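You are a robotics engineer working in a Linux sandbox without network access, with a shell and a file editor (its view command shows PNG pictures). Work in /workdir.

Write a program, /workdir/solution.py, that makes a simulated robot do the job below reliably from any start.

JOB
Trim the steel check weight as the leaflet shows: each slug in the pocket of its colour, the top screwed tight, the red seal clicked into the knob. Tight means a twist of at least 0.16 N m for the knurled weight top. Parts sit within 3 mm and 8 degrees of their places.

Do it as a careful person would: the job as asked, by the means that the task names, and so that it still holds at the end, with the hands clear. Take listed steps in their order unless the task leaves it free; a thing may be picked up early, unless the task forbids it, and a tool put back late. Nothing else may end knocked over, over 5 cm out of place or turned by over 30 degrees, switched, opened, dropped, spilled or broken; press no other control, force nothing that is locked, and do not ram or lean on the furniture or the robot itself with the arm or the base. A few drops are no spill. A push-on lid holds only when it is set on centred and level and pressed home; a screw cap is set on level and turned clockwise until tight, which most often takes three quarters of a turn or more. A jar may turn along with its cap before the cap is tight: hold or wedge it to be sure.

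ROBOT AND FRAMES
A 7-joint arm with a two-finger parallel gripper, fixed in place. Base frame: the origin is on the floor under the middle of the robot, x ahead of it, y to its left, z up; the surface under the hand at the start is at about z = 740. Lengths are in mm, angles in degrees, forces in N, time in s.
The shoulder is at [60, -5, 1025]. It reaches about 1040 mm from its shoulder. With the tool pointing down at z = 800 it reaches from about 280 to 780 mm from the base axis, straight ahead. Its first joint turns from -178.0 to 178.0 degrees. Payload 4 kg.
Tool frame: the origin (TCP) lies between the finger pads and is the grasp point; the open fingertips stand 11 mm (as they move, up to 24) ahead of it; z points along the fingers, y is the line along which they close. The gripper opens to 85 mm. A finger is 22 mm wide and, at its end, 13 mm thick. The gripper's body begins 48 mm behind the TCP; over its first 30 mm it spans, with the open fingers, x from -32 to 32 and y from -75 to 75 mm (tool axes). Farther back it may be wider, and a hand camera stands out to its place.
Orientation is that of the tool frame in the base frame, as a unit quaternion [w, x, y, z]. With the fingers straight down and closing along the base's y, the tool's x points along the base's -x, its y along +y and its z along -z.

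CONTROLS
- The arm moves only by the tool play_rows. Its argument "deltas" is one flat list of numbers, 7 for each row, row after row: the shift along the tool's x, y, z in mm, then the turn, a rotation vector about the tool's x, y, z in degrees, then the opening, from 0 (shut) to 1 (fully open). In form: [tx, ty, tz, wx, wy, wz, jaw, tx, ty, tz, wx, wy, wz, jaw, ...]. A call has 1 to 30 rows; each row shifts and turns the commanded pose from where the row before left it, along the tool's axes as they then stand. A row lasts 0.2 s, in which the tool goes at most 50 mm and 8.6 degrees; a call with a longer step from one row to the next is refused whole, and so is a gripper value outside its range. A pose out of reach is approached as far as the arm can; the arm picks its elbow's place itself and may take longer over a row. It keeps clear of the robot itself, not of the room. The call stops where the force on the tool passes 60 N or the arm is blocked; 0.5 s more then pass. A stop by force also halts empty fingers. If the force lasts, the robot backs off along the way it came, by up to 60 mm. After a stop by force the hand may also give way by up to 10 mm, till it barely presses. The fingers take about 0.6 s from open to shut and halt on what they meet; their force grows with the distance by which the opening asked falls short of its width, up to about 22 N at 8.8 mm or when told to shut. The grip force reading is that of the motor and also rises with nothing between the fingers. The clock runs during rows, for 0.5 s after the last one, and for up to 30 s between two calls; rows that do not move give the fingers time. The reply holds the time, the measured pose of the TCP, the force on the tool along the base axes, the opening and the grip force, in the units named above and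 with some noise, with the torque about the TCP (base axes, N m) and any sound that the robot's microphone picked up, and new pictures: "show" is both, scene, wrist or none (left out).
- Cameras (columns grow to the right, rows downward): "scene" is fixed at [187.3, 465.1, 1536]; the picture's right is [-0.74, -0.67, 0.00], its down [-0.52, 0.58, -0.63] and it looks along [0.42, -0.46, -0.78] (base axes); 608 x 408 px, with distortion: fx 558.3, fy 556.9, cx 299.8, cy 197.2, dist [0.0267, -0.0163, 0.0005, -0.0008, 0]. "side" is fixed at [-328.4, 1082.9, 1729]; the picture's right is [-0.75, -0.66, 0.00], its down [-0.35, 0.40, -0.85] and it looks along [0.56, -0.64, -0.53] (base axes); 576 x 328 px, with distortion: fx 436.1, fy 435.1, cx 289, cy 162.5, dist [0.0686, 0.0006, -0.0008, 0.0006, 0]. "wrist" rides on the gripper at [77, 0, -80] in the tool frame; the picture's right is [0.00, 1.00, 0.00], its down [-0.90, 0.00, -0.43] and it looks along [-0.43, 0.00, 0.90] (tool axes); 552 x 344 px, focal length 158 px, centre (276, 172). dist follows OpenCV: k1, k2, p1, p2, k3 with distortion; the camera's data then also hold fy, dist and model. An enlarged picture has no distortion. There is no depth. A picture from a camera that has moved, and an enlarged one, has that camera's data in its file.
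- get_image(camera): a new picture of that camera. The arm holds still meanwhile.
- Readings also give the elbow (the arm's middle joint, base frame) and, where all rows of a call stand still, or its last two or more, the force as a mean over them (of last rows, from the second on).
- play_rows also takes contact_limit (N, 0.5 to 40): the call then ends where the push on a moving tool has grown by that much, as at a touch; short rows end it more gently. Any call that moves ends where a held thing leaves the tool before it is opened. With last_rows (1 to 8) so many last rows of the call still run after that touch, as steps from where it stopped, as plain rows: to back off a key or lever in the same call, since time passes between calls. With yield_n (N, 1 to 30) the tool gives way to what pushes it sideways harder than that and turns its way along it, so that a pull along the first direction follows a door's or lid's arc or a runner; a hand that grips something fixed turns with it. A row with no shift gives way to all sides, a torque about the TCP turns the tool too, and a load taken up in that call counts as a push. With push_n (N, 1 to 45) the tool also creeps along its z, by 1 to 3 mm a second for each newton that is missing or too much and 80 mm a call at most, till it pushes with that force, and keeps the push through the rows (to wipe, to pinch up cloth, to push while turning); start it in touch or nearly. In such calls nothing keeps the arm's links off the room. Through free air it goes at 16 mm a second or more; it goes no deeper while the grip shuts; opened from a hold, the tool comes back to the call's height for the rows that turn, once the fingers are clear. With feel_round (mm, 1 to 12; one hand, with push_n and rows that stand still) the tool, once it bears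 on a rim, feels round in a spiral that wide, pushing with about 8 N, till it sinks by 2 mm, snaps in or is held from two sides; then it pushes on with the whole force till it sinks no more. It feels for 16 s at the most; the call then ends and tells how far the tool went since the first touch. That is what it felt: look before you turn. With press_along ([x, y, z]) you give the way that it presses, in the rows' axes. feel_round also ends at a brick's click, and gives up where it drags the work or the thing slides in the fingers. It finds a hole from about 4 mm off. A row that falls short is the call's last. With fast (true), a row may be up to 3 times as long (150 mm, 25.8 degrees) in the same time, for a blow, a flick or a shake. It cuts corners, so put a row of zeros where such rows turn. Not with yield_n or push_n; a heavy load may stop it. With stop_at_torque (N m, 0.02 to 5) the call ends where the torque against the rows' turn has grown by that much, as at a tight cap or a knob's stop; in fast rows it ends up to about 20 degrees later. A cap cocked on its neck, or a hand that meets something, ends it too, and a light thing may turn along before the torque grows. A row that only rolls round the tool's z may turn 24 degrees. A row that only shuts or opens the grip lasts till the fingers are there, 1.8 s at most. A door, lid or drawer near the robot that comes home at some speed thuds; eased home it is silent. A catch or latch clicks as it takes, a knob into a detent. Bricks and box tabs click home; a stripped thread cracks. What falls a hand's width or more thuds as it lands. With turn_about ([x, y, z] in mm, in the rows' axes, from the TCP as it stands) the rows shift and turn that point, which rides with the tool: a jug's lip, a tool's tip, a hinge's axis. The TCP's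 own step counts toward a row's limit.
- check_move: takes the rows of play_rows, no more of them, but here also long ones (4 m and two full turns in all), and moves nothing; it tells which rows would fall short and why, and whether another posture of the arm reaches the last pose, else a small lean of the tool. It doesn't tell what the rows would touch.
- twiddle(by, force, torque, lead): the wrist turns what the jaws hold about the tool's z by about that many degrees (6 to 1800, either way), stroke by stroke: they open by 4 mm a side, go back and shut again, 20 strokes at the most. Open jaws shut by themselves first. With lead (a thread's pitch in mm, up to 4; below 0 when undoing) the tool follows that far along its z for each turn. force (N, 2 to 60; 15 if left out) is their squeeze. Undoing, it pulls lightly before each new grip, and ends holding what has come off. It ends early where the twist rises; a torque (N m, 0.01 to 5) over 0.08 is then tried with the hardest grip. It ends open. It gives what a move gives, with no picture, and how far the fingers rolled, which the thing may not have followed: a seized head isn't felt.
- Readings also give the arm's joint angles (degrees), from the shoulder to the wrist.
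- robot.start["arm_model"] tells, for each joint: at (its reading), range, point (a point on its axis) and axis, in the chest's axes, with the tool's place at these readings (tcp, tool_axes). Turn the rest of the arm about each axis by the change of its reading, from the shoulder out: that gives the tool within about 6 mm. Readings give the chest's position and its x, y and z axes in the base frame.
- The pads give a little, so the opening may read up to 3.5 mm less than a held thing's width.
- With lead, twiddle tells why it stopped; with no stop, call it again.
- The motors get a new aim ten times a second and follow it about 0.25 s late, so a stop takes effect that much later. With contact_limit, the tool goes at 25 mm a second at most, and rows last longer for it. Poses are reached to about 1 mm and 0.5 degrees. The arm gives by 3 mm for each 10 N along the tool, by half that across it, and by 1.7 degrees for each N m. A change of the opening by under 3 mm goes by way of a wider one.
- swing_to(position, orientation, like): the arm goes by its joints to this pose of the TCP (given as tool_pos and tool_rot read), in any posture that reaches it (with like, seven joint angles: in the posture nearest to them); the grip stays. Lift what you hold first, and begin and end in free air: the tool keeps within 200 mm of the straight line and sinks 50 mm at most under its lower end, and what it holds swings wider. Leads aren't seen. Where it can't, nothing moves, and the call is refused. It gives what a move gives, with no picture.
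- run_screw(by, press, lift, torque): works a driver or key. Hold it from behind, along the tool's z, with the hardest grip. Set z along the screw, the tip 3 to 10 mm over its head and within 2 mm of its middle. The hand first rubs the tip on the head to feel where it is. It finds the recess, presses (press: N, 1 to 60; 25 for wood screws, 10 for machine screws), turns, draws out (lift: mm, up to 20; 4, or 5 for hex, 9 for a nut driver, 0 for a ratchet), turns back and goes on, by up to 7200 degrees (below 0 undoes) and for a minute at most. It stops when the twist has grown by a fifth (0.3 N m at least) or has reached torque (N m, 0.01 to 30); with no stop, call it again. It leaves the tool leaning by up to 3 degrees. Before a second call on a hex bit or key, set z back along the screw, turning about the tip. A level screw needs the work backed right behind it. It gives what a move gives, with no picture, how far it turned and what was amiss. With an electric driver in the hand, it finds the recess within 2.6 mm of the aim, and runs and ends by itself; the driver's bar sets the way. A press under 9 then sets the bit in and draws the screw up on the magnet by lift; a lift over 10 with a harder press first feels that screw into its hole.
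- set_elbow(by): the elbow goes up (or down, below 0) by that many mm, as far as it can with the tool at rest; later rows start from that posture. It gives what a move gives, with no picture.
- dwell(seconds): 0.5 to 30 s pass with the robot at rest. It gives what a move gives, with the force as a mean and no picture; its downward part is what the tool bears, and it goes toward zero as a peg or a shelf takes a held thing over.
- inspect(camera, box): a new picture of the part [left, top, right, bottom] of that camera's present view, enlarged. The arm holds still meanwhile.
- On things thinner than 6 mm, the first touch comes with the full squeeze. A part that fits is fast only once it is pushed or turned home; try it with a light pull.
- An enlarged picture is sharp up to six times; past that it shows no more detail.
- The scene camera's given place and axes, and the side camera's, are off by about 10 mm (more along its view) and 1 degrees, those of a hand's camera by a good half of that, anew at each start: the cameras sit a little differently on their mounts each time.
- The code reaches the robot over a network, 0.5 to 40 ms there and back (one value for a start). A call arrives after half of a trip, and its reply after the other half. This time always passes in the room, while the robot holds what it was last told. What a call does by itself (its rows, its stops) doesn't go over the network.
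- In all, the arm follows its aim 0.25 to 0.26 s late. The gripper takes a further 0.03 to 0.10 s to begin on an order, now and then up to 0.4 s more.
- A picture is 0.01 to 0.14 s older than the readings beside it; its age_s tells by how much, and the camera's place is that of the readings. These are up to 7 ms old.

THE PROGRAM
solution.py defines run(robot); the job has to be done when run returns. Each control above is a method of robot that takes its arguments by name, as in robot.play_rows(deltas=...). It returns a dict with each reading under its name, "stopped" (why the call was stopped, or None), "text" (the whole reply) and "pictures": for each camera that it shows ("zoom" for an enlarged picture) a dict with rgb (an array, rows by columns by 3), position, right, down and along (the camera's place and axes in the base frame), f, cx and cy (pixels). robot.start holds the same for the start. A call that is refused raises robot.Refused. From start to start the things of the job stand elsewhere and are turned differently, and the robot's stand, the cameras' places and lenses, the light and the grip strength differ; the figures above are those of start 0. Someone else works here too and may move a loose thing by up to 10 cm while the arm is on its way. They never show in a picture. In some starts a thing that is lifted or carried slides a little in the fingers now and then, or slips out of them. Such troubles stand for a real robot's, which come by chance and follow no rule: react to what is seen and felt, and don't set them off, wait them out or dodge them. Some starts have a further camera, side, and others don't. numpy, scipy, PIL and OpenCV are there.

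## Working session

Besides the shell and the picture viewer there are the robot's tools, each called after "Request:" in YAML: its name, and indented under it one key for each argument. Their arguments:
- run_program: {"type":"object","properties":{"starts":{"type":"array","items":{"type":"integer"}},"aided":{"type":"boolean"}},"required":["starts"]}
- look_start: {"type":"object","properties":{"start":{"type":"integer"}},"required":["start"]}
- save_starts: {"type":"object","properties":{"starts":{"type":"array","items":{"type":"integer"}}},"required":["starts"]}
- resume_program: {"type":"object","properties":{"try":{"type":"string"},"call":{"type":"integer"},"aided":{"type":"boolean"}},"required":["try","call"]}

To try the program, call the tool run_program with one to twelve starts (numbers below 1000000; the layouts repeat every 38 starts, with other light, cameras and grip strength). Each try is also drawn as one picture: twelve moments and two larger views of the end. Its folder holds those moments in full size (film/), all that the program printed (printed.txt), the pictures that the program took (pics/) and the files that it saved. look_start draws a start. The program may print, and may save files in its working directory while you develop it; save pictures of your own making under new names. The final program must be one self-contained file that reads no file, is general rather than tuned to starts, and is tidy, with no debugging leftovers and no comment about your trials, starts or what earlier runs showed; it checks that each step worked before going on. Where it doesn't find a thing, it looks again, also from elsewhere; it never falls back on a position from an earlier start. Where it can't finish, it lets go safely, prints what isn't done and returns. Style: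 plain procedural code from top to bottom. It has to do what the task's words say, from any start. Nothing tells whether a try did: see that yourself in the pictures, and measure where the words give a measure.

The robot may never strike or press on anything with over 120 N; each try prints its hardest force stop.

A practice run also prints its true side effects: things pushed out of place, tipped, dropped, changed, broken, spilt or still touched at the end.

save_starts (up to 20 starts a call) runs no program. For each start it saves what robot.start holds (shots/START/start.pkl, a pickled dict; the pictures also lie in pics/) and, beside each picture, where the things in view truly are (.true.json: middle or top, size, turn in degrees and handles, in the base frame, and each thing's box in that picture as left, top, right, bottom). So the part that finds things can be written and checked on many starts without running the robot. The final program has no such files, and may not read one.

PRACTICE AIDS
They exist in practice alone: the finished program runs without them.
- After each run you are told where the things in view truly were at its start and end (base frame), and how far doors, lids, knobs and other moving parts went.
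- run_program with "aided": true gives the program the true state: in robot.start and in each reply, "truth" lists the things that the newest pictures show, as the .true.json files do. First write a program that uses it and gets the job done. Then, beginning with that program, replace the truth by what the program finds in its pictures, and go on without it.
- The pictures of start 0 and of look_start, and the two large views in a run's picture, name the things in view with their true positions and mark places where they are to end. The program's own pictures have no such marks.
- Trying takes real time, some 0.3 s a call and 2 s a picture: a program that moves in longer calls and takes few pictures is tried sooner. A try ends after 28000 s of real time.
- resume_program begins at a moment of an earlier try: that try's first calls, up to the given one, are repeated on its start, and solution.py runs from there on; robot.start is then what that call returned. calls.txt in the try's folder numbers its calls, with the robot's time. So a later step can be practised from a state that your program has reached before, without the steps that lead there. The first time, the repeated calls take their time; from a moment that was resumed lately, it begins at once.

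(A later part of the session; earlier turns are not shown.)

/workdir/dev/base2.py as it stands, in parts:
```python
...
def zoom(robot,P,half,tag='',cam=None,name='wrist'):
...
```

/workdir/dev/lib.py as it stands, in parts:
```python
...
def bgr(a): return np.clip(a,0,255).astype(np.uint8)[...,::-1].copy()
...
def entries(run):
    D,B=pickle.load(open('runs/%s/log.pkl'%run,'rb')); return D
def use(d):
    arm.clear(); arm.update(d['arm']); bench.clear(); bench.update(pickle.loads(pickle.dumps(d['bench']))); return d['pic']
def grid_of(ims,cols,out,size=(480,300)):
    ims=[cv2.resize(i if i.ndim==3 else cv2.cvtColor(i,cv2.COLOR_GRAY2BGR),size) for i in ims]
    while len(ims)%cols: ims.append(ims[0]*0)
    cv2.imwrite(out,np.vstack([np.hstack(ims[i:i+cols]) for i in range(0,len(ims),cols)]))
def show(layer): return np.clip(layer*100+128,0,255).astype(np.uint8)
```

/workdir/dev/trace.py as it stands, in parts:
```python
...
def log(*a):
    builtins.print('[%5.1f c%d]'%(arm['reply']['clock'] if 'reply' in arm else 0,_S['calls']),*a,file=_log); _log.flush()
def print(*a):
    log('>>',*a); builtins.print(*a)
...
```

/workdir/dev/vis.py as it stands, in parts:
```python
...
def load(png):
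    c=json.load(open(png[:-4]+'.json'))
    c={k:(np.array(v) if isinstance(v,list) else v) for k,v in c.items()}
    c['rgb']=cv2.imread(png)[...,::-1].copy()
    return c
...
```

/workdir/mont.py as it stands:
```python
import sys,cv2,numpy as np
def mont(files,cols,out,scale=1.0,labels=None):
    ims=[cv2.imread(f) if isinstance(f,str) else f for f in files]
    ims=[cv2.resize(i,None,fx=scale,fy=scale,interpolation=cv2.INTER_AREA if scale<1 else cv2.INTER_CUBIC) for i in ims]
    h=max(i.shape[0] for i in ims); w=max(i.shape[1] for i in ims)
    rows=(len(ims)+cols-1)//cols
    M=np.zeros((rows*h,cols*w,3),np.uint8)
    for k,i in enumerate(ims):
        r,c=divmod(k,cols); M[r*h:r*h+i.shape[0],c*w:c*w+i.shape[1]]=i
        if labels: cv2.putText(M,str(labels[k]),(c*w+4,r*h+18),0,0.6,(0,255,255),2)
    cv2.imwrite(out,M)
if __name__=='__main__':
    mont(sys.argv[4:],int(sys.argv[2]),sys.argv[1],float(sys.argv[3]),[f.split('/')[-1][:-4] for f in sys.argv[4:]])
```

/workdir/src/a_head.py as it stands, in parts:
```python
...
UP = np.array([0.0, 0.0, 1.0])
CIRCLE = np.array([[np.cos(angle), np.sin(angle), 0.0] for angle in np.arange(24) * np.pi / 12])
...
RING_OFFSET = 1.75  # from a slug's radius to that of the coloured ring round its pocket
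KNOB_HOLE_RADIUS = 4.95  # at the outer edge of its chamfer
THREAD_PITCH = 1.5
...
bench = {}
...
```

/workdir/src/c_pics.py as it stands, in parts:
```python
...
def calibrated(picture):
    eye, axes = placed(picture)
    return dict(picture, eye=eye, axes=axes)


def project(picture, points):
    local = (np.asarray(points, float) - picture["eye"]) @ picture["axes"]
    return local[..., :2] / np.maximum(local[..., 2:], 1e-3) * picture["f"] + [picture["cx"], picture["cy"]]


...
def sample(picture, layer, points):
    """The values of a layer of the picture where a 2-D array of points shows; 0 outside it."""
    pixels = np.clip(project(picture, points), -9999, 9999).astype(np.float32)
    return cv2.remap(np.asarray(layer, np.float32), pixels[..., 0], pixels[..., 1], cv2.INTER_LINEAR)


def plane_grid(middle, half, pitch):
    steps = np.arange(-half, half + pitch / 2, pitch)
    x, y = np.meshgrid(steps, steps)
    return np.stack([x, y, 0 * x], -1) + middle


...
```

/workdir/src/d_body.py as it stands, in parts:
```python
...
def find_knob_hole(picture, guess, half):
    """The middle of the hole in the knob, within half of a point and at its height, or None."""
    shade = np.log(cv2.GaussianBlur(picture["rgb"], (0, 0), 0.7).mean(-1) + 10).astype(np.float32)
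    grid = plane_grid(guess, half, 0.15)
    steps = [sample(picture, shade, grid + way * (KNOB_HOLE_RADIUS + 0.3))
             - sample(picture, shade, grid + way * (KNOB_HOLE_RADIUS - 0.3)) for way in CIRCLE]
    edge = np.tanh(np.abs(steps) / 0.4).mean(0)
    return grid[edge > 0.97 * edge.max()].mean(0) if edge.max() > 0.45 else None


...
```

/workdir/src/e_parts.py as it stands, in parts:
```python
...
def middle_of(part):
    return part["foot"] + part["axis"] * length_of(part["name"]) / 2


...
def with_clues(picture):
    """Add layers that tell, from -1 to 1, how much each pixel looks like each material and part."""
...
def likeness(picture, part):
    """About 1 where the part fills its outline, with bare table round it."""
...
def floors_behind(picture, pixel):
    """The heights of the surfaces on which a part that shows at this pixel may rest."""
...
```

```bash
cd /workdir; grep -n "" runs/016_start0/log.txt | cut -c1-190 | sed -n '1,25p'; echo ...; awk '/proud yellow/{f=1} f' runs/016_start0/log.txt | cut -c1-170 | head -150 | grep -v "twist" | head -60;  awk '/proud yellow/{f=1} f' runs/016_start0/log.txt | grep twist | cut -c1-100 | awk '{printf "%s ", $0; if (NR%2==0) print ""}' | head -40; echo; head -20 runs/016_start7/log.txt | cut -c1-190
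```

```text
1:[ 42.1 c32] calib [-1.26, -3.29, -4.57, -0.22, -0.31, -0.16] [584.6 140.2 835.6] [1.0099999904632568, 0.9900000095367432, 1.0]
2:[ 45.8 c40] leaflets [array([902.6,  92.1, 829.6])] green 0.106
3:[ 45.8 c40]   see top mid [558.5 -51.9 767.6] ax [0.0, 0.0, 1.0] q 0.94 err [-0.5  2.1 -0.4] tilt 0
4:[ 45.8 c40]   see green mid [698.8  99.5 753.6] ax [0.0, 0.0, 1.0] q 0.90 err [-0.2  0.5 -0.4] tilt 0
5:[ 45.8 c40]   see red mid [509.6 213.2 753.6] ax [0.0, 0.0, 1.0] q 0.90 err [-0.4  1.2 -0.4] tilt 0
6:[ 45.8 c40]   see yellow mid [663.1 187.9 753.6] ax [0.0, 0.0, 1.0] q 0.88 err [ 0.1  0.9 -0.4] tilt 0
7:[ 45.8 c40]   see blue mid [605.1  30.9 753.6] ax [0.0, 0.0, 1.0] q 0.78 err [-0.9  0.9 -0.4] tilt 0
8:[ 45.8 c40]   see seal mid [461.2 236.8 748.1] ax [0.0, 0.0, 1.0] q 0.77 err [0.2 0.8 0.1] tilt 0
9:[ 45.8 c40]   cpu 4.0
10:[ 55.5 c43]   see red mid [509.1 212.6 753.6] ax [0.0, 0.0, 1.0] q 0.98 err [-0.9  0.6 -0.4] tilt 0
11:[ 55.5 c43]   see seal mid [461.2 236.5 748.1] ax [0.0, 0.0, 1.0] q 0.77 err [0.2 0.5 0.1] tilt 0
12:[ 58.2 c45]   see red mid [509.  212.5 753.6] ax [0.0, 0.0, 1.0] q 0.98 err [-1.   0.5 -0.4] tilt 0
13:[ 58.2 c45]   see seal mid [461.1 236.4 748.1] ax [0.0, 0.0, 1.0] q 0.77 err [0.1 0.4 0.1] tilt 0
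14:[ 62.6 c47]   feel False [-2.5  1.4 -0.5]
15:[ 67.2 c50] >> Trying the red slug again: the fingers shut to 0 mm at the red slug
16:[ 70.1 c53]   proud red None
17:[ 73.1 c61]   see top mid [558.7 -52.3 767.6] ax [0.0, 0.0, 1.0] q 0.94 err [-0.3  1.7 -0.4] tilt 0
18:[ 73.1 c61]   see green mid [699.2  99.3 753.6] ax [0.0, 0.0, 1.0] q 0.92 err [ 0.2  0.3 -0.4] tilt 0
19:[ 73.1 c61]   see yellow mid [663.6 187.7 753.6] ax [0.0, 0.0, 1.0] q 0.88 err [ 0.6  0.7 -0.4] tilt 0
20:[ 73.1 c61]   see red mid [463.9 191.5 753.6] ax [0.0, 0.0, 1.0] q 0.81 err [-0.1  0.5 -0.4] tilt 0
21:[ 73.1 c61]   see blue mid [605.7  30.8 753.6] ax [0.0, 0.0, 1.0] q 0.78 err [-0.3  0.8 -0.4] tilt 0
22:[ 73.1 c61]   see seal mid [461.5 236.6 748.1] ax [0.0, 0.0, 1.0] q 0.78 err [0.5 0.6 0.1] tilt 0
23:[ 73.1 c61]   cpu 4.0
24:[ 81.3 c64]   see red mid [463.6 190.4 753.6] ax [0.0, 0.0, 1.0] q 1.01 err [-0.4 -0.6 -0.4] tilt 0
25:[ 81.3 c64]   see seal mid [461.2 236.  748.1] ax [0.0, 0.0, 1.0] q 0.83 err [0.2 0.  0.1] tilt 0
...
[201.6 c158]   proud yellow 0.5
[205.1 c161]   see top mid [558.9 -53.3 767.6] ax [0.0, 0.0, 1.0] q 0.88 err [-0.1  0.7 -0.4] tilt 0
[207.5 c164]   see top mid [558.9 -53.  767.6] ax [0.0, 0.0, 1.0] q 0.89 err [-0.1  1.  -0.4] tilt 0
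[212.4 c167]   feel False [-1.3 -0.8  0.9]
[215.1 c169] picked top [558.9 -52.9 840.4  15.    0. ] held [ 2.   0.  66.9] w 35.9 cpu 1.5
[215.1 c169]   approach [15.  -0.2  7. ]
[220.2 c172]   hold [ 2.  -0.  66.8] -0.2 top mid [516.6 121.8 891.7] ax [0.0, -0.0, 1.0] q 0.00 err [ 0.6 -0.2 -0.3] tilt 0
[220.2 c172]   mouth [0.0, 0.0, 0.0]
[220.2 c172]   approach [15.  -0.2  7. ]
[225.9 c178]    stop: stopped in row 5: the force on the tool changed by as much as was aske None [581.4, 141.0, 902.6] [0.0, 0.7, -2.8] [-0.08, -0.01, -0.02]
[227.4 c178]   feel True [-1.5  1.3 11.2] foot [-1.5  1.3  0.2]
[229.9 c180]   approach [15.  -0.2  7. ]
[232.2 c183]   hold [ 2.  -0.  65.8] -0.2 top mid [517.8 121.1 892.9] ax [0.0, -0.0, 1.0] q 0.00 err [0.8 0.1 0.9] tilt 0
[232.2 c183]   mouth [0.0, 0.0, 0.0]
[232.2 c183]   approach [15.  -0.2  7. ]
[236.9 c188]    stop: stopped in row 7: the force on the tool changed by as much as was aske None [583.6, 139.7, 895.4] [0.4, 0.5, -3.5] [0.06, 0.01, 0.03]
[238.9 c188]   feel True [0.7 0.  4.9] foot [ 0.7  0.2 -6.1]
[243.6 c193]   proud top 4.401901084346305
[253.9 c199]   feel False [-0.1 -0.5 -0.1]
[315.6 c225]    stop: stopped in row 23: the torque grew by the amount asked; the commanded  None [585.2, 139.4, 889.1] [0.3, 0.7, -0.6] [0.01, -0.03, -0.24]
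[404.9 c308]    stop: stopped in row 2: the torque grew by the amount asked; the commanded p None [584.5, 140.0, 889.0] [-0.2, 0.8, -0.6] [-0.05, -0.02, -0.28]
[487.7 c392]    stop: stopped in row 2: the torque grew by the amount asked; the commanded p None [583.9, 140.2, 890.1] [-0.5, -0.9, -0.3] [0.1, -0.03, -0.21]
[566.7 c472]    stop: stopped in row 2: the torque grew by the amount asked; the commanded p None [584.3, 140.2, 889.9] [1.7, 0.5, 0.3] [-0.12, 0.08, -0.12]
[643.2 c551]    stop: stopped in row 2: the torque grew by the amount asked; the commanded p None [585.0, 139.8, 889.3] [-0.2, -0.5, 0.3] [-0.12, 0.06, -0.21]
[716.3 c626] >> Trying the top again: the top turns on without getting tight
[721.5 c629]   proud top 0.269358071985203
[730.9 c634]   feel False [-0.3 -0.4  1.4]
[735.2 c639]    stop: stopped in row 2: the torque grew by the amount asked; the commanded p None [584.8, 139.9, 889.7] [0.7, 0.4, 0.4] [-0.07, 0.05, -0.14]
[813.5 c718]    stop: stopped in row 2: the torque grew by the amount asked; the commanded p None [584.9, 139.9, 889.4] [1.0, 0.6, 0.7] [-0.06, 0.05, -0.2]
[891.6 c797]    stop: stopped in row 2: the torque grew by the amount asked; the commanded p None [584.9, 140.0, 889.4] [-0.1, -0.9, -0.5] [-0.07, 0.07, -0.07]
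[326.2 c229]   twist 0.185 [585.2 139.4 889.1 -50.1  -0.2] [330.9 c234]   twist -0.232 [585.2 139.4 889.1 -51.6  -0.2] 
[335.7 c239]   twist -0.182 [585.2 139.4 889.1 -53.1  -0.2] [340.5 c244]   twist -0.242 [585.2 139.4 889.1 -54.6  -0.2] 
[345.2 c249]   twist -0.242 [585.2 139.4 889.1 -56.1  -0.2] [350.0 c254]   twist -0.230 [585.2 139.4 889.1 -57.6  -0.2] 
[354.8 c259]   twist -0.228 [585.2 139.4 889.1 -59.1  -0.2] [359.5 c264]   twist -0.232 [585.2 139.4 889.1 -60.6  -0.2] 
[364.3 c269]   twist -0.432 [585.2 139.4 889.1 -62.1  -0.2] [369.1 c274]   twist -0.487 [585.2 139.4 889.1 -63.6  -0.2] 
[373.8 c279]   twist -0.490 [585.2 139.4 889.1 -65.1  -0.2] [378.6 c284]   twist -0.500 [585.2 139.4 889.1 -66.6  -0.2] 
[383.3 c289]   twist -0.443 [585.2 139.4 889.1 -68.1  -0.2] [388.1 c294]   twist -0.427 [585.2 139.4 889.1 -69.6  -0.2] 
[392.9 c299]   twist -0.395 [585.2 139.4 889.1 -71.1  -0.2] [409.9 c312]   twist 0.245 [584.5 140.  889.  162.9  -0.3] 
[415.4 c317]   twist -0.255 [584.5 140.  889.  161.4  -0.3] [420.1 c322]   twist -0.275 [584.5 140.  889.  159.9  -0.3] 
[424.9 c327]   twist -0.268 [584.5 140.  889.  158.4  -0.3] [429.6 c332]   twist -0.258 [584.5 140.  889.  156.9  -0.3] 
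[434.4 c337]   twist -0.402 [584.5 140.  889.  155.4  -0.3] [439.2 c342]   twist -0.388 [584.5 140.  889.  153.9  -0.3] 
[443.9 c347]   twist -0.378 [584.5 140.  889.  152.4  -0.3] [448.7 c352]   twist -0.328 [584.5 140.  889.  150.9  -0.3] 
[453.4 c357]   twist -0.280 [584.5 140.  889.  149.4  -0.3] [458.2 c362]   twist -0.308 [584.5 140.  889.  147.9  -0.3] 
[463.0 c367]   twist -0.278 [584.5 140.  889.  146.4  -0.3] [467.7 c372]   twist -0.205 [584.5 140.  889.  144.9  -0.3] 
[473.2 c377]   twist -0.155 [584.5 140.  889.  143.4  -0.3] [478.0 c382]   twist -0.148 [584.5 140.  889.  141.9  -0.3] 
[492.6 c396]   twist 0.048 [583.9 140.2 890.1 163.8  -0.2] [497.3 c401]   twist -0.285 [583.9 140.2 890.1 162.3  -0.2] 
[502.1 c406]   twist -0.422 [583.9 140.2 890.1 160.8  -0.2] [506.8 c411]   twist -0.492 [583.9 140.2 890.1 159.3  -0.2] 
[511.6 c416]   twist -0.515 [583.9 140.2 890.1 157.8  -0.2] [517.1 c421]   twist -0.385 [583.9 140.2 890.1 156.3  -0.2] 
[521.9 c426]   twist -0.402 [583.9 140.2 890.1 154.8  -0.2] [526.6 c431]   twist -0.353 [583.9 140.2 890.1 153.3  -0.2] 
[531.4 c436]   twist -0.315 [583.9 140.2 890.1 151.8  -0.2] [536.1 c441]   twist -0.315 [583.9 140.2 890.1 150.3  -0.2] 
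[540.9 c446]   twist -0.310 [583.9 140.2 890.1 148.8  -0.2] [545.6 c451]   twist -0.280 [583.9 140.2 890.1 147.3  -0.2] 
[550.4 c456]   twist -0.270 [583.9 140.2 890.1 145.8  -0.2] [555.1 c461]   twist -0.198 [583.9 140.2 890.1 144.3  -0.2] 
[559.9 c466]   twist -0.180 [583.9 140.2 890.1 142.8  -0.2] [571.6 c476]   twist 0.130 [584.3 140.2 889.9 162.6  -0.1] 
[576.3 c481]   twist -0.282 [584.3 140.2 889.9 161.1  -0.1] [581.1 c486]   twist -0.265 [584.3 140.2 889.9 159.6  -0.1] 
[585.9 c491]   twist -0.448 [584.3 140.2 889.9 158.1  -0.1] [590.6 c496]   twist -0.373 [584.3 140.2 889.9 156.6  -0.1] 
[595.4 c501]   twist -0.415 [584.3 140.2 889.9 155.1  -0.1] [600.1 c506]   twist -0.383 [584.3 140.2 889.9 153.6  -0.1] 
[604.9 c511]   twist -0.343 [584.3 140.2 889.9 152.1  -0.1] [609.6 c516]   twist -0.357 [584.3 140.2 889.9 150.6  -0.1] 
[614.4 c521]   twist -0.310 [584.3 140.2 889.9 149.1  -0.1] [619.1 c526]   twist -0.335 [584.3 140.2 889.9 147.6  -0.1] 
[623.9 c531]   twist -0.310 [584.3 140.2 889.9 146.1  -0.1] [628.7 c536]   twist -0.207 [584.3 140.2 889.9 144.6  -0.1] 
[633.4 c541]   twist -0.188 [584.3 140.2 889.9 143.1  -0.1] [638.2 c546]   twist -0.188 [584.3 140.2 889.9 141.6  -0.1] 
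[648.2 c555]   twist 0.230 [585.  139.8 889.3 161.9   0.1] [652.9 c560]   twist -0.273 [585.  139.8 889.3 160.4   0.1] 
[657.7 c565]   twist -0.283 [585.  139.8 889.3 158.9   0.1] [662.4 c570]   twist -0.258 [585.  139.8 889.3 157.4   0.1] 
[667.2 c575]   twist -0.388 [585.  139.8 889.3 155.9   0.1] [671.9 c580]   twist -0.405 [585.  139.8 889.3 154.4   0.1] 
[676.7 c585]   twist -0.378 [585.  139.8 889.3 152.9   0.1] [681.5 c590]   twist -0.368 [585.  139.8 889.3 151.4   0.1] 
[686.2 c595]   twist -0.307 [585.  139.8 889.3 149.9   0.1] [691.0 c600]   twist -0.348 [585.  139.8 889.3 148.4   0.1] 
[695.7 c605]   twist -0.280 [585.  139.8 889.3 146.9   0.1] [700.5 c610]   twist -0.247 [585.  139.8 889.3 145.4   0.1] 
[705.2 c615]   twist -0.185 [585.  139.8 889.3 143.9   0.1] [710.0 c620]   twist -0.172 [585.  139.8 889.3 142.4   0.1] 
[714.7 c625]   twist -0.195 [585.  139.8 889.3 140.9   0.1] [740.1 c643]   twist 0.140 [584.8 139.9 889.7 162.5   0.1] 
[744.8 c648]   twist -0.258 [584.8 139.9 889.7 161.    0.1] [749.6 c653]   twist -0.420 [584.8 139.9 889.7 159.5   0.1] 
[754.4 c658]   twist -0.475 [584.8 139.9 889.7 158.    0.1] [759.1 c663]   twist -0.495 [584.8 139.9 889.7 156.5   0.1] 

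[ 41.3 c32] calib [8.7, -5.44, 6.05, -0.46, 0.0, 0.06] [526.5 159.  835.6] [0.9200000166893005, 0.9900000095367432, 1.100000023841858]
[ 45.1 c40] leaflets [array([745.6, 389.8, 829.6]), array([488.9, 692.6, 829.6])] green 0.110
[ 45.1 c40]   see green mid [653.3 241.6 753.6] ax [0.0, 0.0, 1.0] q 0.96 err [ 0.3  0.6 -0.4] tilt 0
[ 45.1 c40]   see yellow mid [642.8 114.2 753.6] ax [0.0, 0.0, 1.0] q 0.94 err [ 0.8  0.2 -0.4] tilt 0
[ 45.1 c40]   see top mid [648.3 -27.8 767.6] ax [0.0, 0.0, 1.0] q 0.93 err [-0.7  1.2 -0.4] tilt 0
[ 45.1 c40]   see seal mid [510.  396.8 748.1] ax [0.0, 0.0, 1.0] q 0.86 err [-0.  -0.2  0.1] tilt 0
[ 45.1 c40]   see blue mid [559.3 313.9 753.6] ax [0.0, 0.0, 1.0] q 0.84 err [-0.7 -0.1 -0.4] tilt 0
[ 45.1 c40]   see red mid [463.6 200.  753.6] ax [0.0, 0.0, 1.0] q 0.84 err [ 0.6  1.  -0.4] tilt 0
[ 45.1 c40]   cpu 3.8
[ 60.1 c51]   see green mid [653.2 241.8 753.6] ax [0.0, 0.0, 1.0] q 0.96 err [ 0.2  0.8 -0.4] tilt 0
[ 60.1 c51]   see yellow mid [642.7 114.5 753.6] ax [0.0, 0.0, 1.0] q 0.94 err [ 0.7  0.5 -0.4] tilt 0
[ 60.1 c51]   see top mid [648.1 -27.7 767.6] ax [0.0, 0.0, 1.0] q 0.94 err [-0.9  1.3 -0.4] tilt 0
[ 60.1 c51]   see seal mid [509.8 396.9 748.1] ax [0.0, 0.0, 1.0] q 0.85 err [-0.2 -0.1  0.1] tilt 0
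[ 60.1 c51]   see blue mid [559.3 314.4 753.6] ax [0.0, 0.0, 1.0] q 0.81 err [-0.7  0.4 -0.4] tilt 0
[ 60.1 c51]   cpu 3.5
[ 67.3 c59]   see green mid [653.8 241.1 753.6] ax [0.0, 0.0, 1.0] q 0.98 err [ 0.8  0.1 -0.4] tilt 0
[ 67.3 c59]   see yellow mid [643.  113.4 753.6] ax [0.0, 0.0, 1.0] q 0.94 err [ 1.  -0.6 -0.4] tilt 0
[ 67.3 c59]   see blue mid [559.8 314.3 753.6] ax [0.0, 0.0, 1.0] q 0.89 err [-0.2  0.3 -0.4] tilt 0
[ 67.3 c59]   see seal mid [510.1 397.4 748.1] ax [0.0, 0.0, 1.0] q 0.84 err [0.1 0.4 0.1] tilt 0
[ 67.3 c59]   see top mid [853.2  40.9 767.6] ax [0.0, 0.0, 1.0] q 0.81 err [204.2  69.9  -0.4] tilt 0
```

```bash
cd /workdir && cat > t.py <<'E'
exec(open('dev/lib.py').read())
ims=[]
D=entries('016_start7')
print([d['calls'] for d in D][:8])
for d in D[2:3]:
    p=with_clues(use(d)); ims+=[bgr(p['rgb']),show(p['red','wall']),show(p['colour'])]
    part=bench['parts']['red']; print(likeness(p,part),floors_behind(p,project(p,middle_of(part))), d['arm']['pose'])
for d in D[4:5]:
    p=with_clues(use(d)); im=bgr(p['rgb']); cv2.circle(im,tuple(int(v) for v in project(p,[853.2,40.9,767])),40,(0,0,255),2); ims+=[im]
fs=sorted(glob.glob('runs/016_start0/pics/*zoom.png'),key=lambda f:int(f.split('/')[-1].split('_')[0]))
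print(fs[-12:])
ims+=[cv2.imread(f) for f in fs[-5:]]
grid_of(ims,3,'v/a.png',(640,400))
E
python3 t.py; awk '/screwed on/{f=1} f' runs/016_start0/log.txt | cut -c1-170 | head -24; grep -B4 "screwed on" runs/016_start0/log.txt
```

```text
[40, 40, 43, 51, 59, 67, 75, 83]
0.1599920082406674 [np.float64(821.6176192457467)] [458.19 202.6  826.59 -30.     5.  ]
['runs/016_start0/pics/1369_zoom.png', 'runs/016_start0/pics/1370_zoom.png', 'runs/016_start0/pics/1378_zoom.png', 'runs/016_start0/pics/1381_zoom.png', 'runs/016_start0/pics/1384_zoom.png', 'runs/016_start0/pics/1391_zoom.png', 'runs/016_start0/pics/1392_zoom.png', 'runs/016_start0/pics/1401_zoom.png', 'runs/016_start0/pics/1404_zoom.png', 'runs/016_start0/pics/1406_zoom.png', 'runs/016_start0/pics/1413_zoom.png', 'runs/016_start0/pics/1414_zoom.png']
[1224.8 c1131] >> The top was screwed on by 0.1 turns, to 0.27 N m.
[1228.5 c1134]   see seal mid [460.9 236.4 748.1] ax [0.0, 0.0, 1.0] q 0.82 err [-0.1  0.4  0.1] tilt 0
[1229.7 c1136]   see seal mid [461.  236.3 748.1] ax [0.0, 0.0, 1.0] q 0.82 err [-0.   0.3  0.1] tilt 0
[1233.0 c1138]   feel False [ 0.6 -0.3  0.2]
[1236.0 c1140] picked seal [460.2 235.9 806.8  15.    0. ] held [-0.5  0.  33.3] w 15.6 cpu 0.8
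[1236.0 c1140]   approach [15.  0.  7.]
[1240.3 c1143]   hold [-0.5  0.  33.3] 0.0 seal mid [517.7 120.2 918.3] ax [0.0, -0.0, 1.0] q 0.00 err [-0.3  0.2 -0.7] tilt 0
[1240.3 c1144] >> Trying the seal again: the seat of the seal does not show where it was
[1246.4 c1147]    stop: stopped in row 16: the force on the tool changed by as much as was ask None [588.9, -172.9, 772.9] [0.1, 0.0, -0.2] [-0.02, 0.01, -0.01]
[1250.1 c1147]   feel True [1.8 1.1 6. ] foot [   4.  -312.9 -140. ]
[1253.0 c1149] set down [ 588.6 -172.4  817.9  -17.9    0.2] cpu 1.0
[1257.2 c1152]   proud seal None
[1261.8 c1155]   see seal mid [ 588.4 -172.6  748.1] ax [0.0, 0.0, 1.0] q 0.88 err [-0.6  0.4  0.1] tilt 0
[1263.9 c1158]   see seal mid [ 588.2 -172.5  748.1] ax [0.0, 0.0, 1.0] q 0.89 err [-0.8  0.5  0.1] tilt 0
[1272.0 c1165]   feel False [ 0.3 -0.2  0.4]
[1274.8 c1167] picked seal [ 588.4 -172.2  807.7   15.     0. ] held [-0.3  0.  33.5] w 15.8 cpu 0.8
[1274.8 c1167]   approach [15.   0.1  7. ]
[1280.6 c1170]   hold [-0.3  0.  33.5] 0.1 seal mid [518.4 122.1 916.1] ax [0.01, 0.0, 1.0] q 0.00 err [-0.6  0.1  0.1] tilt 0
[1280.6 c1171] >> Trying the seal again: the seat of the seal does not show where it was
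[1286.9 c1174]    stop: stopped in row 17: the force on the tool changed by as much as was ask None [584.8, -173.4, 773.1] [0.0, -0.6, -0.3] [0.02, -0.02, 0.03]
[1290.7 c1174]   feel True [-2.   0.5  6. ] foot [   0.  -313.5 -140. ]
[1293.8 c1176] set down [ 584.5 -173.5  818.9  -18.4    0.2] cpu 1.2
[1298.1 c1179]   proud seal None
[1302.6 c1182]   see seal mid [ 584.7 -173.4  748.1] ax [0.0, 0.0, 1.0] q 0.89 err [-0.3  0.6  0.1] tilt 0
[1212.5 c1124]   twist 0.268 [584.5 140.4 888.9 164.   -0.3]
[1221.8 c1130]    stop: stopped in row 6: the force on the tool changed by as much as was aske None [584.6, 139.8, 904.1] [-1.2, -1.2, 1.1] [-0.01, 0.05, -0.03]
[1223.5 c1130]   feel True [ 0.  -0.4  6.1]
[1224.8 c1131]   press 4 0.5 
[1224.8 c1131] >> The top was screwed on by 0.1 turns, to 0.27 N m.
```

View /workdir/v/a.png

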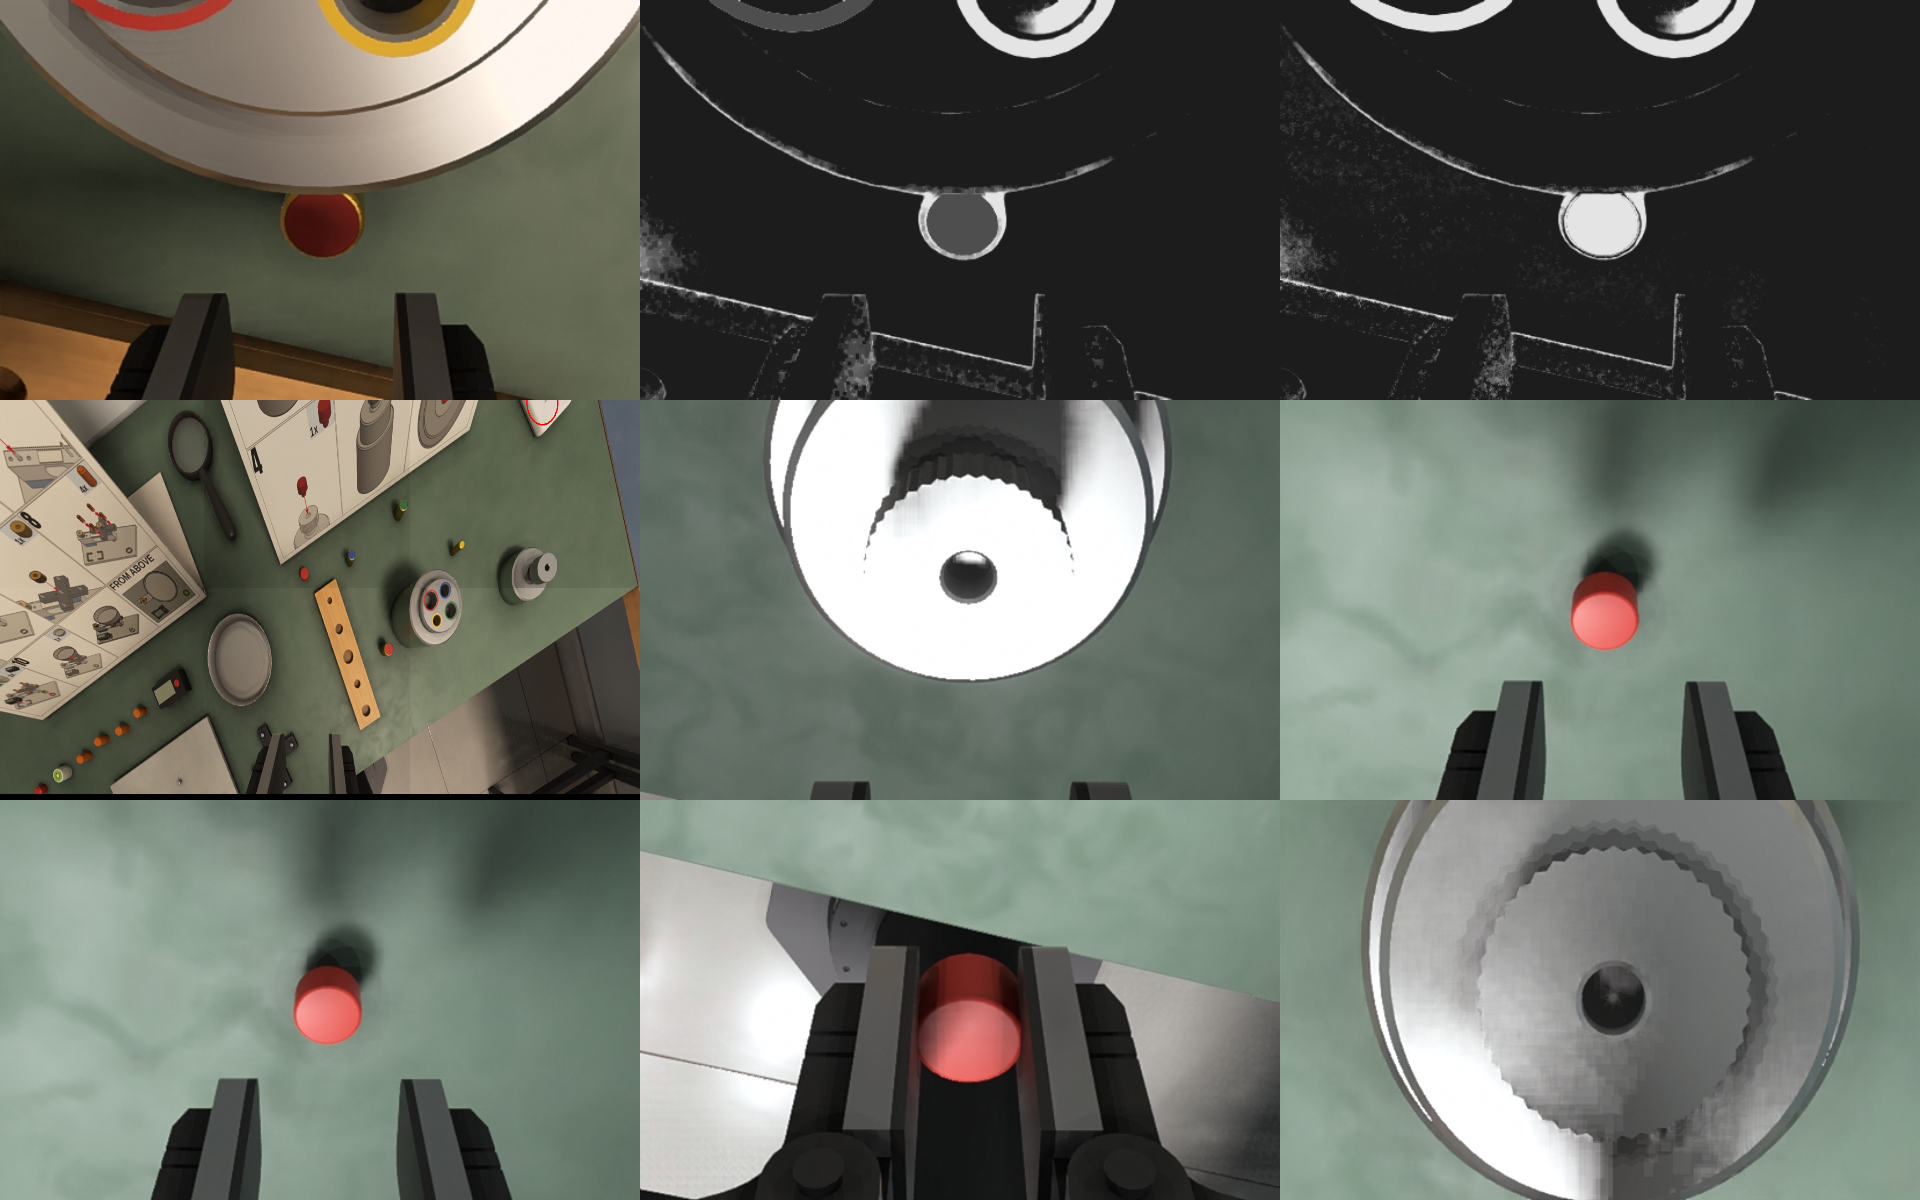

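```bash
cd /workdir && python3 - <<'E'
def sub(f,a,b):
    s=open(f).read(); assert s.count(a)==1,(f,a,s.count(a)); open(f,'w').write(s.replace(a,b))
f='src/d_body.py'
sub(f,'''    steps = [sample(picture, shade, grid + way * (KNOB_HOLE_RADIUS + 0.3))
             - sample(picture, shade, grid + way * (KNOB_HOLE_RADIUS - 0.3)) for way in CIRCLE]
    edge = np.tanh(np.abs(steps) / 0.4).mean(0)
    return grid[edge > 0.97 * edge.max()].mean(0) if edge.max() > 0.45 else None
''','''    edge = 0.0
    for way, (radius, drop) in product(CIRCLE, KNOB_HOLE_EDGES):
        outside, inside = (sample(picture, shade, grid + way * (radius + out) - drop * UP) for out in (0.25, -0.25))
        edge = edge + np.tanh(abs(outside - inside) / 0.3) / (2 * len(CIRCLE))
    return grid[edge > 0.96 * edge.max()].mean(0) if edge.max() > 0.33 else None
''')
sub('src/a_head.py','KNOB_HOLE_RADIUS = 4.95  # at the outer edge of its chamfer','KNOB_HOLE_EDGES = (4.95, 0.0), (4.25, 0.7)  # radius and depth of the two edges of its chamfer')
E
cat > t.py <<'E'
exec(open('dev/lib.py').read())
D=entries('016_start0'); use(D[-1]); 
import json
fs=sorted(glob.glob('runs/016_start0/pics/*zoom.png'),key=lambda f:int(f.split('/')[-1].split('_')[0]))
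ims=[]
k=np.array([585,140,880.])
def score(picture,guess,half,edges):
    shade = np.log(cv2.GaussianBlur(picture["rgb"], (0, 0), 0.7).mean(-1) + 10).astype(np.float32)
    grid = plane_grid(guess, half, 0.15); out=[]
    for radius,drop in edges:
        edge=0
        for way in CIRCLE:
            outside, inside = (sample(picture, shade, grid + way * (radius + o) - drop * UP) for o in (0.25, -0.25))
            edge = edge + np.tanh(abs(outside - inside) / 0.3) / (len(CIRCLE))
        out.append((round(float(edge.max()),2),grid[edge > 0.96 * edge.max()].mean(0)[:2]-guess[:2]))
    return out
n=0
for f in fs:
    c=int(f.split('/')[-1].split('_')[0])
    if c<190: continue
    p=calibrated(load(f)); px=project(p,k)
    if abs(px-[276,172]).max()<50 and n<7:
        n+=1
        print(c,p['eye'],find_knob_hole(p,k,6),score(p,k,6,[(4.95,0),(4.1,0.8),(4.25,0.7),(4.4,0.6)]))
E
python3 t.py
```

```text
223 [ 648.17  158.19 1026.68] [582.69 139.67 880.  ] [(0.98, array([-2.22, -0.36])), (0.73, array([-3.33, -0.68])), (0.89, array([-2.33, -0.37])), (0.92, array([-2.1 , -0.24]))]
678 [ 649.63  160.26 1026.47] [584.6  140.05 880.  ] [(0.94, array([-0.38,  0.07])), (0.81, array([-0.45,  0.07])), (0.85, array([-0.27,  0.12])), (0.91, array([-0.1 ,  0.08]))]
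1203 [ 596.74  143.81 1025.39] [584.15 140.5  880.  ] [(0.47, array([-0.9 ,  0.53])), (0.82, array([-0.55,  0.53])), (0.85, array([-0.86,  0.45])), (0.77, array([-0.6,  0.5]))]
1212 [ 651.86  160.87 1036.2 ] [584.62 140.53 880.  ] [(0.92, array([-0.38,  0.53])), (0.79, array([-0.45,  0.53])), (0.82, array([-0.26,  0.53])), (0.9, array([-0.09,  0.57]))]
1231 [ 597.87  144.78 1022.97] [584.15 140.4  880.  ] [(0.43, array([-0.09,  0.23])), (0.87, array([-0.83,  0.38])), (0.88, array([-0.83,  0.38])), (0.79, array([-0.83,  0.45]))]
1239 [ 647.44  159.61 1035.9 ] [584.16 140.42 880.  ] [(0.94, array([-0.83,  0.38])), (0.82, array([-0.85,  0.4 ])), (0.86, array([-0.75,  0.45])), (0.91, array([-0.51,  0.48]))]
1253 [ 594.54  145.91 1025.1 ] [584.25 140.34 880.  ] [(0.43, array([-0.39,  0.07])), (0.94, array([-0.64,  0.3 ])), (0.95, array([-0.75,  0.3 ])), (0.86, array([-0.75,  0.3 ]))]
```

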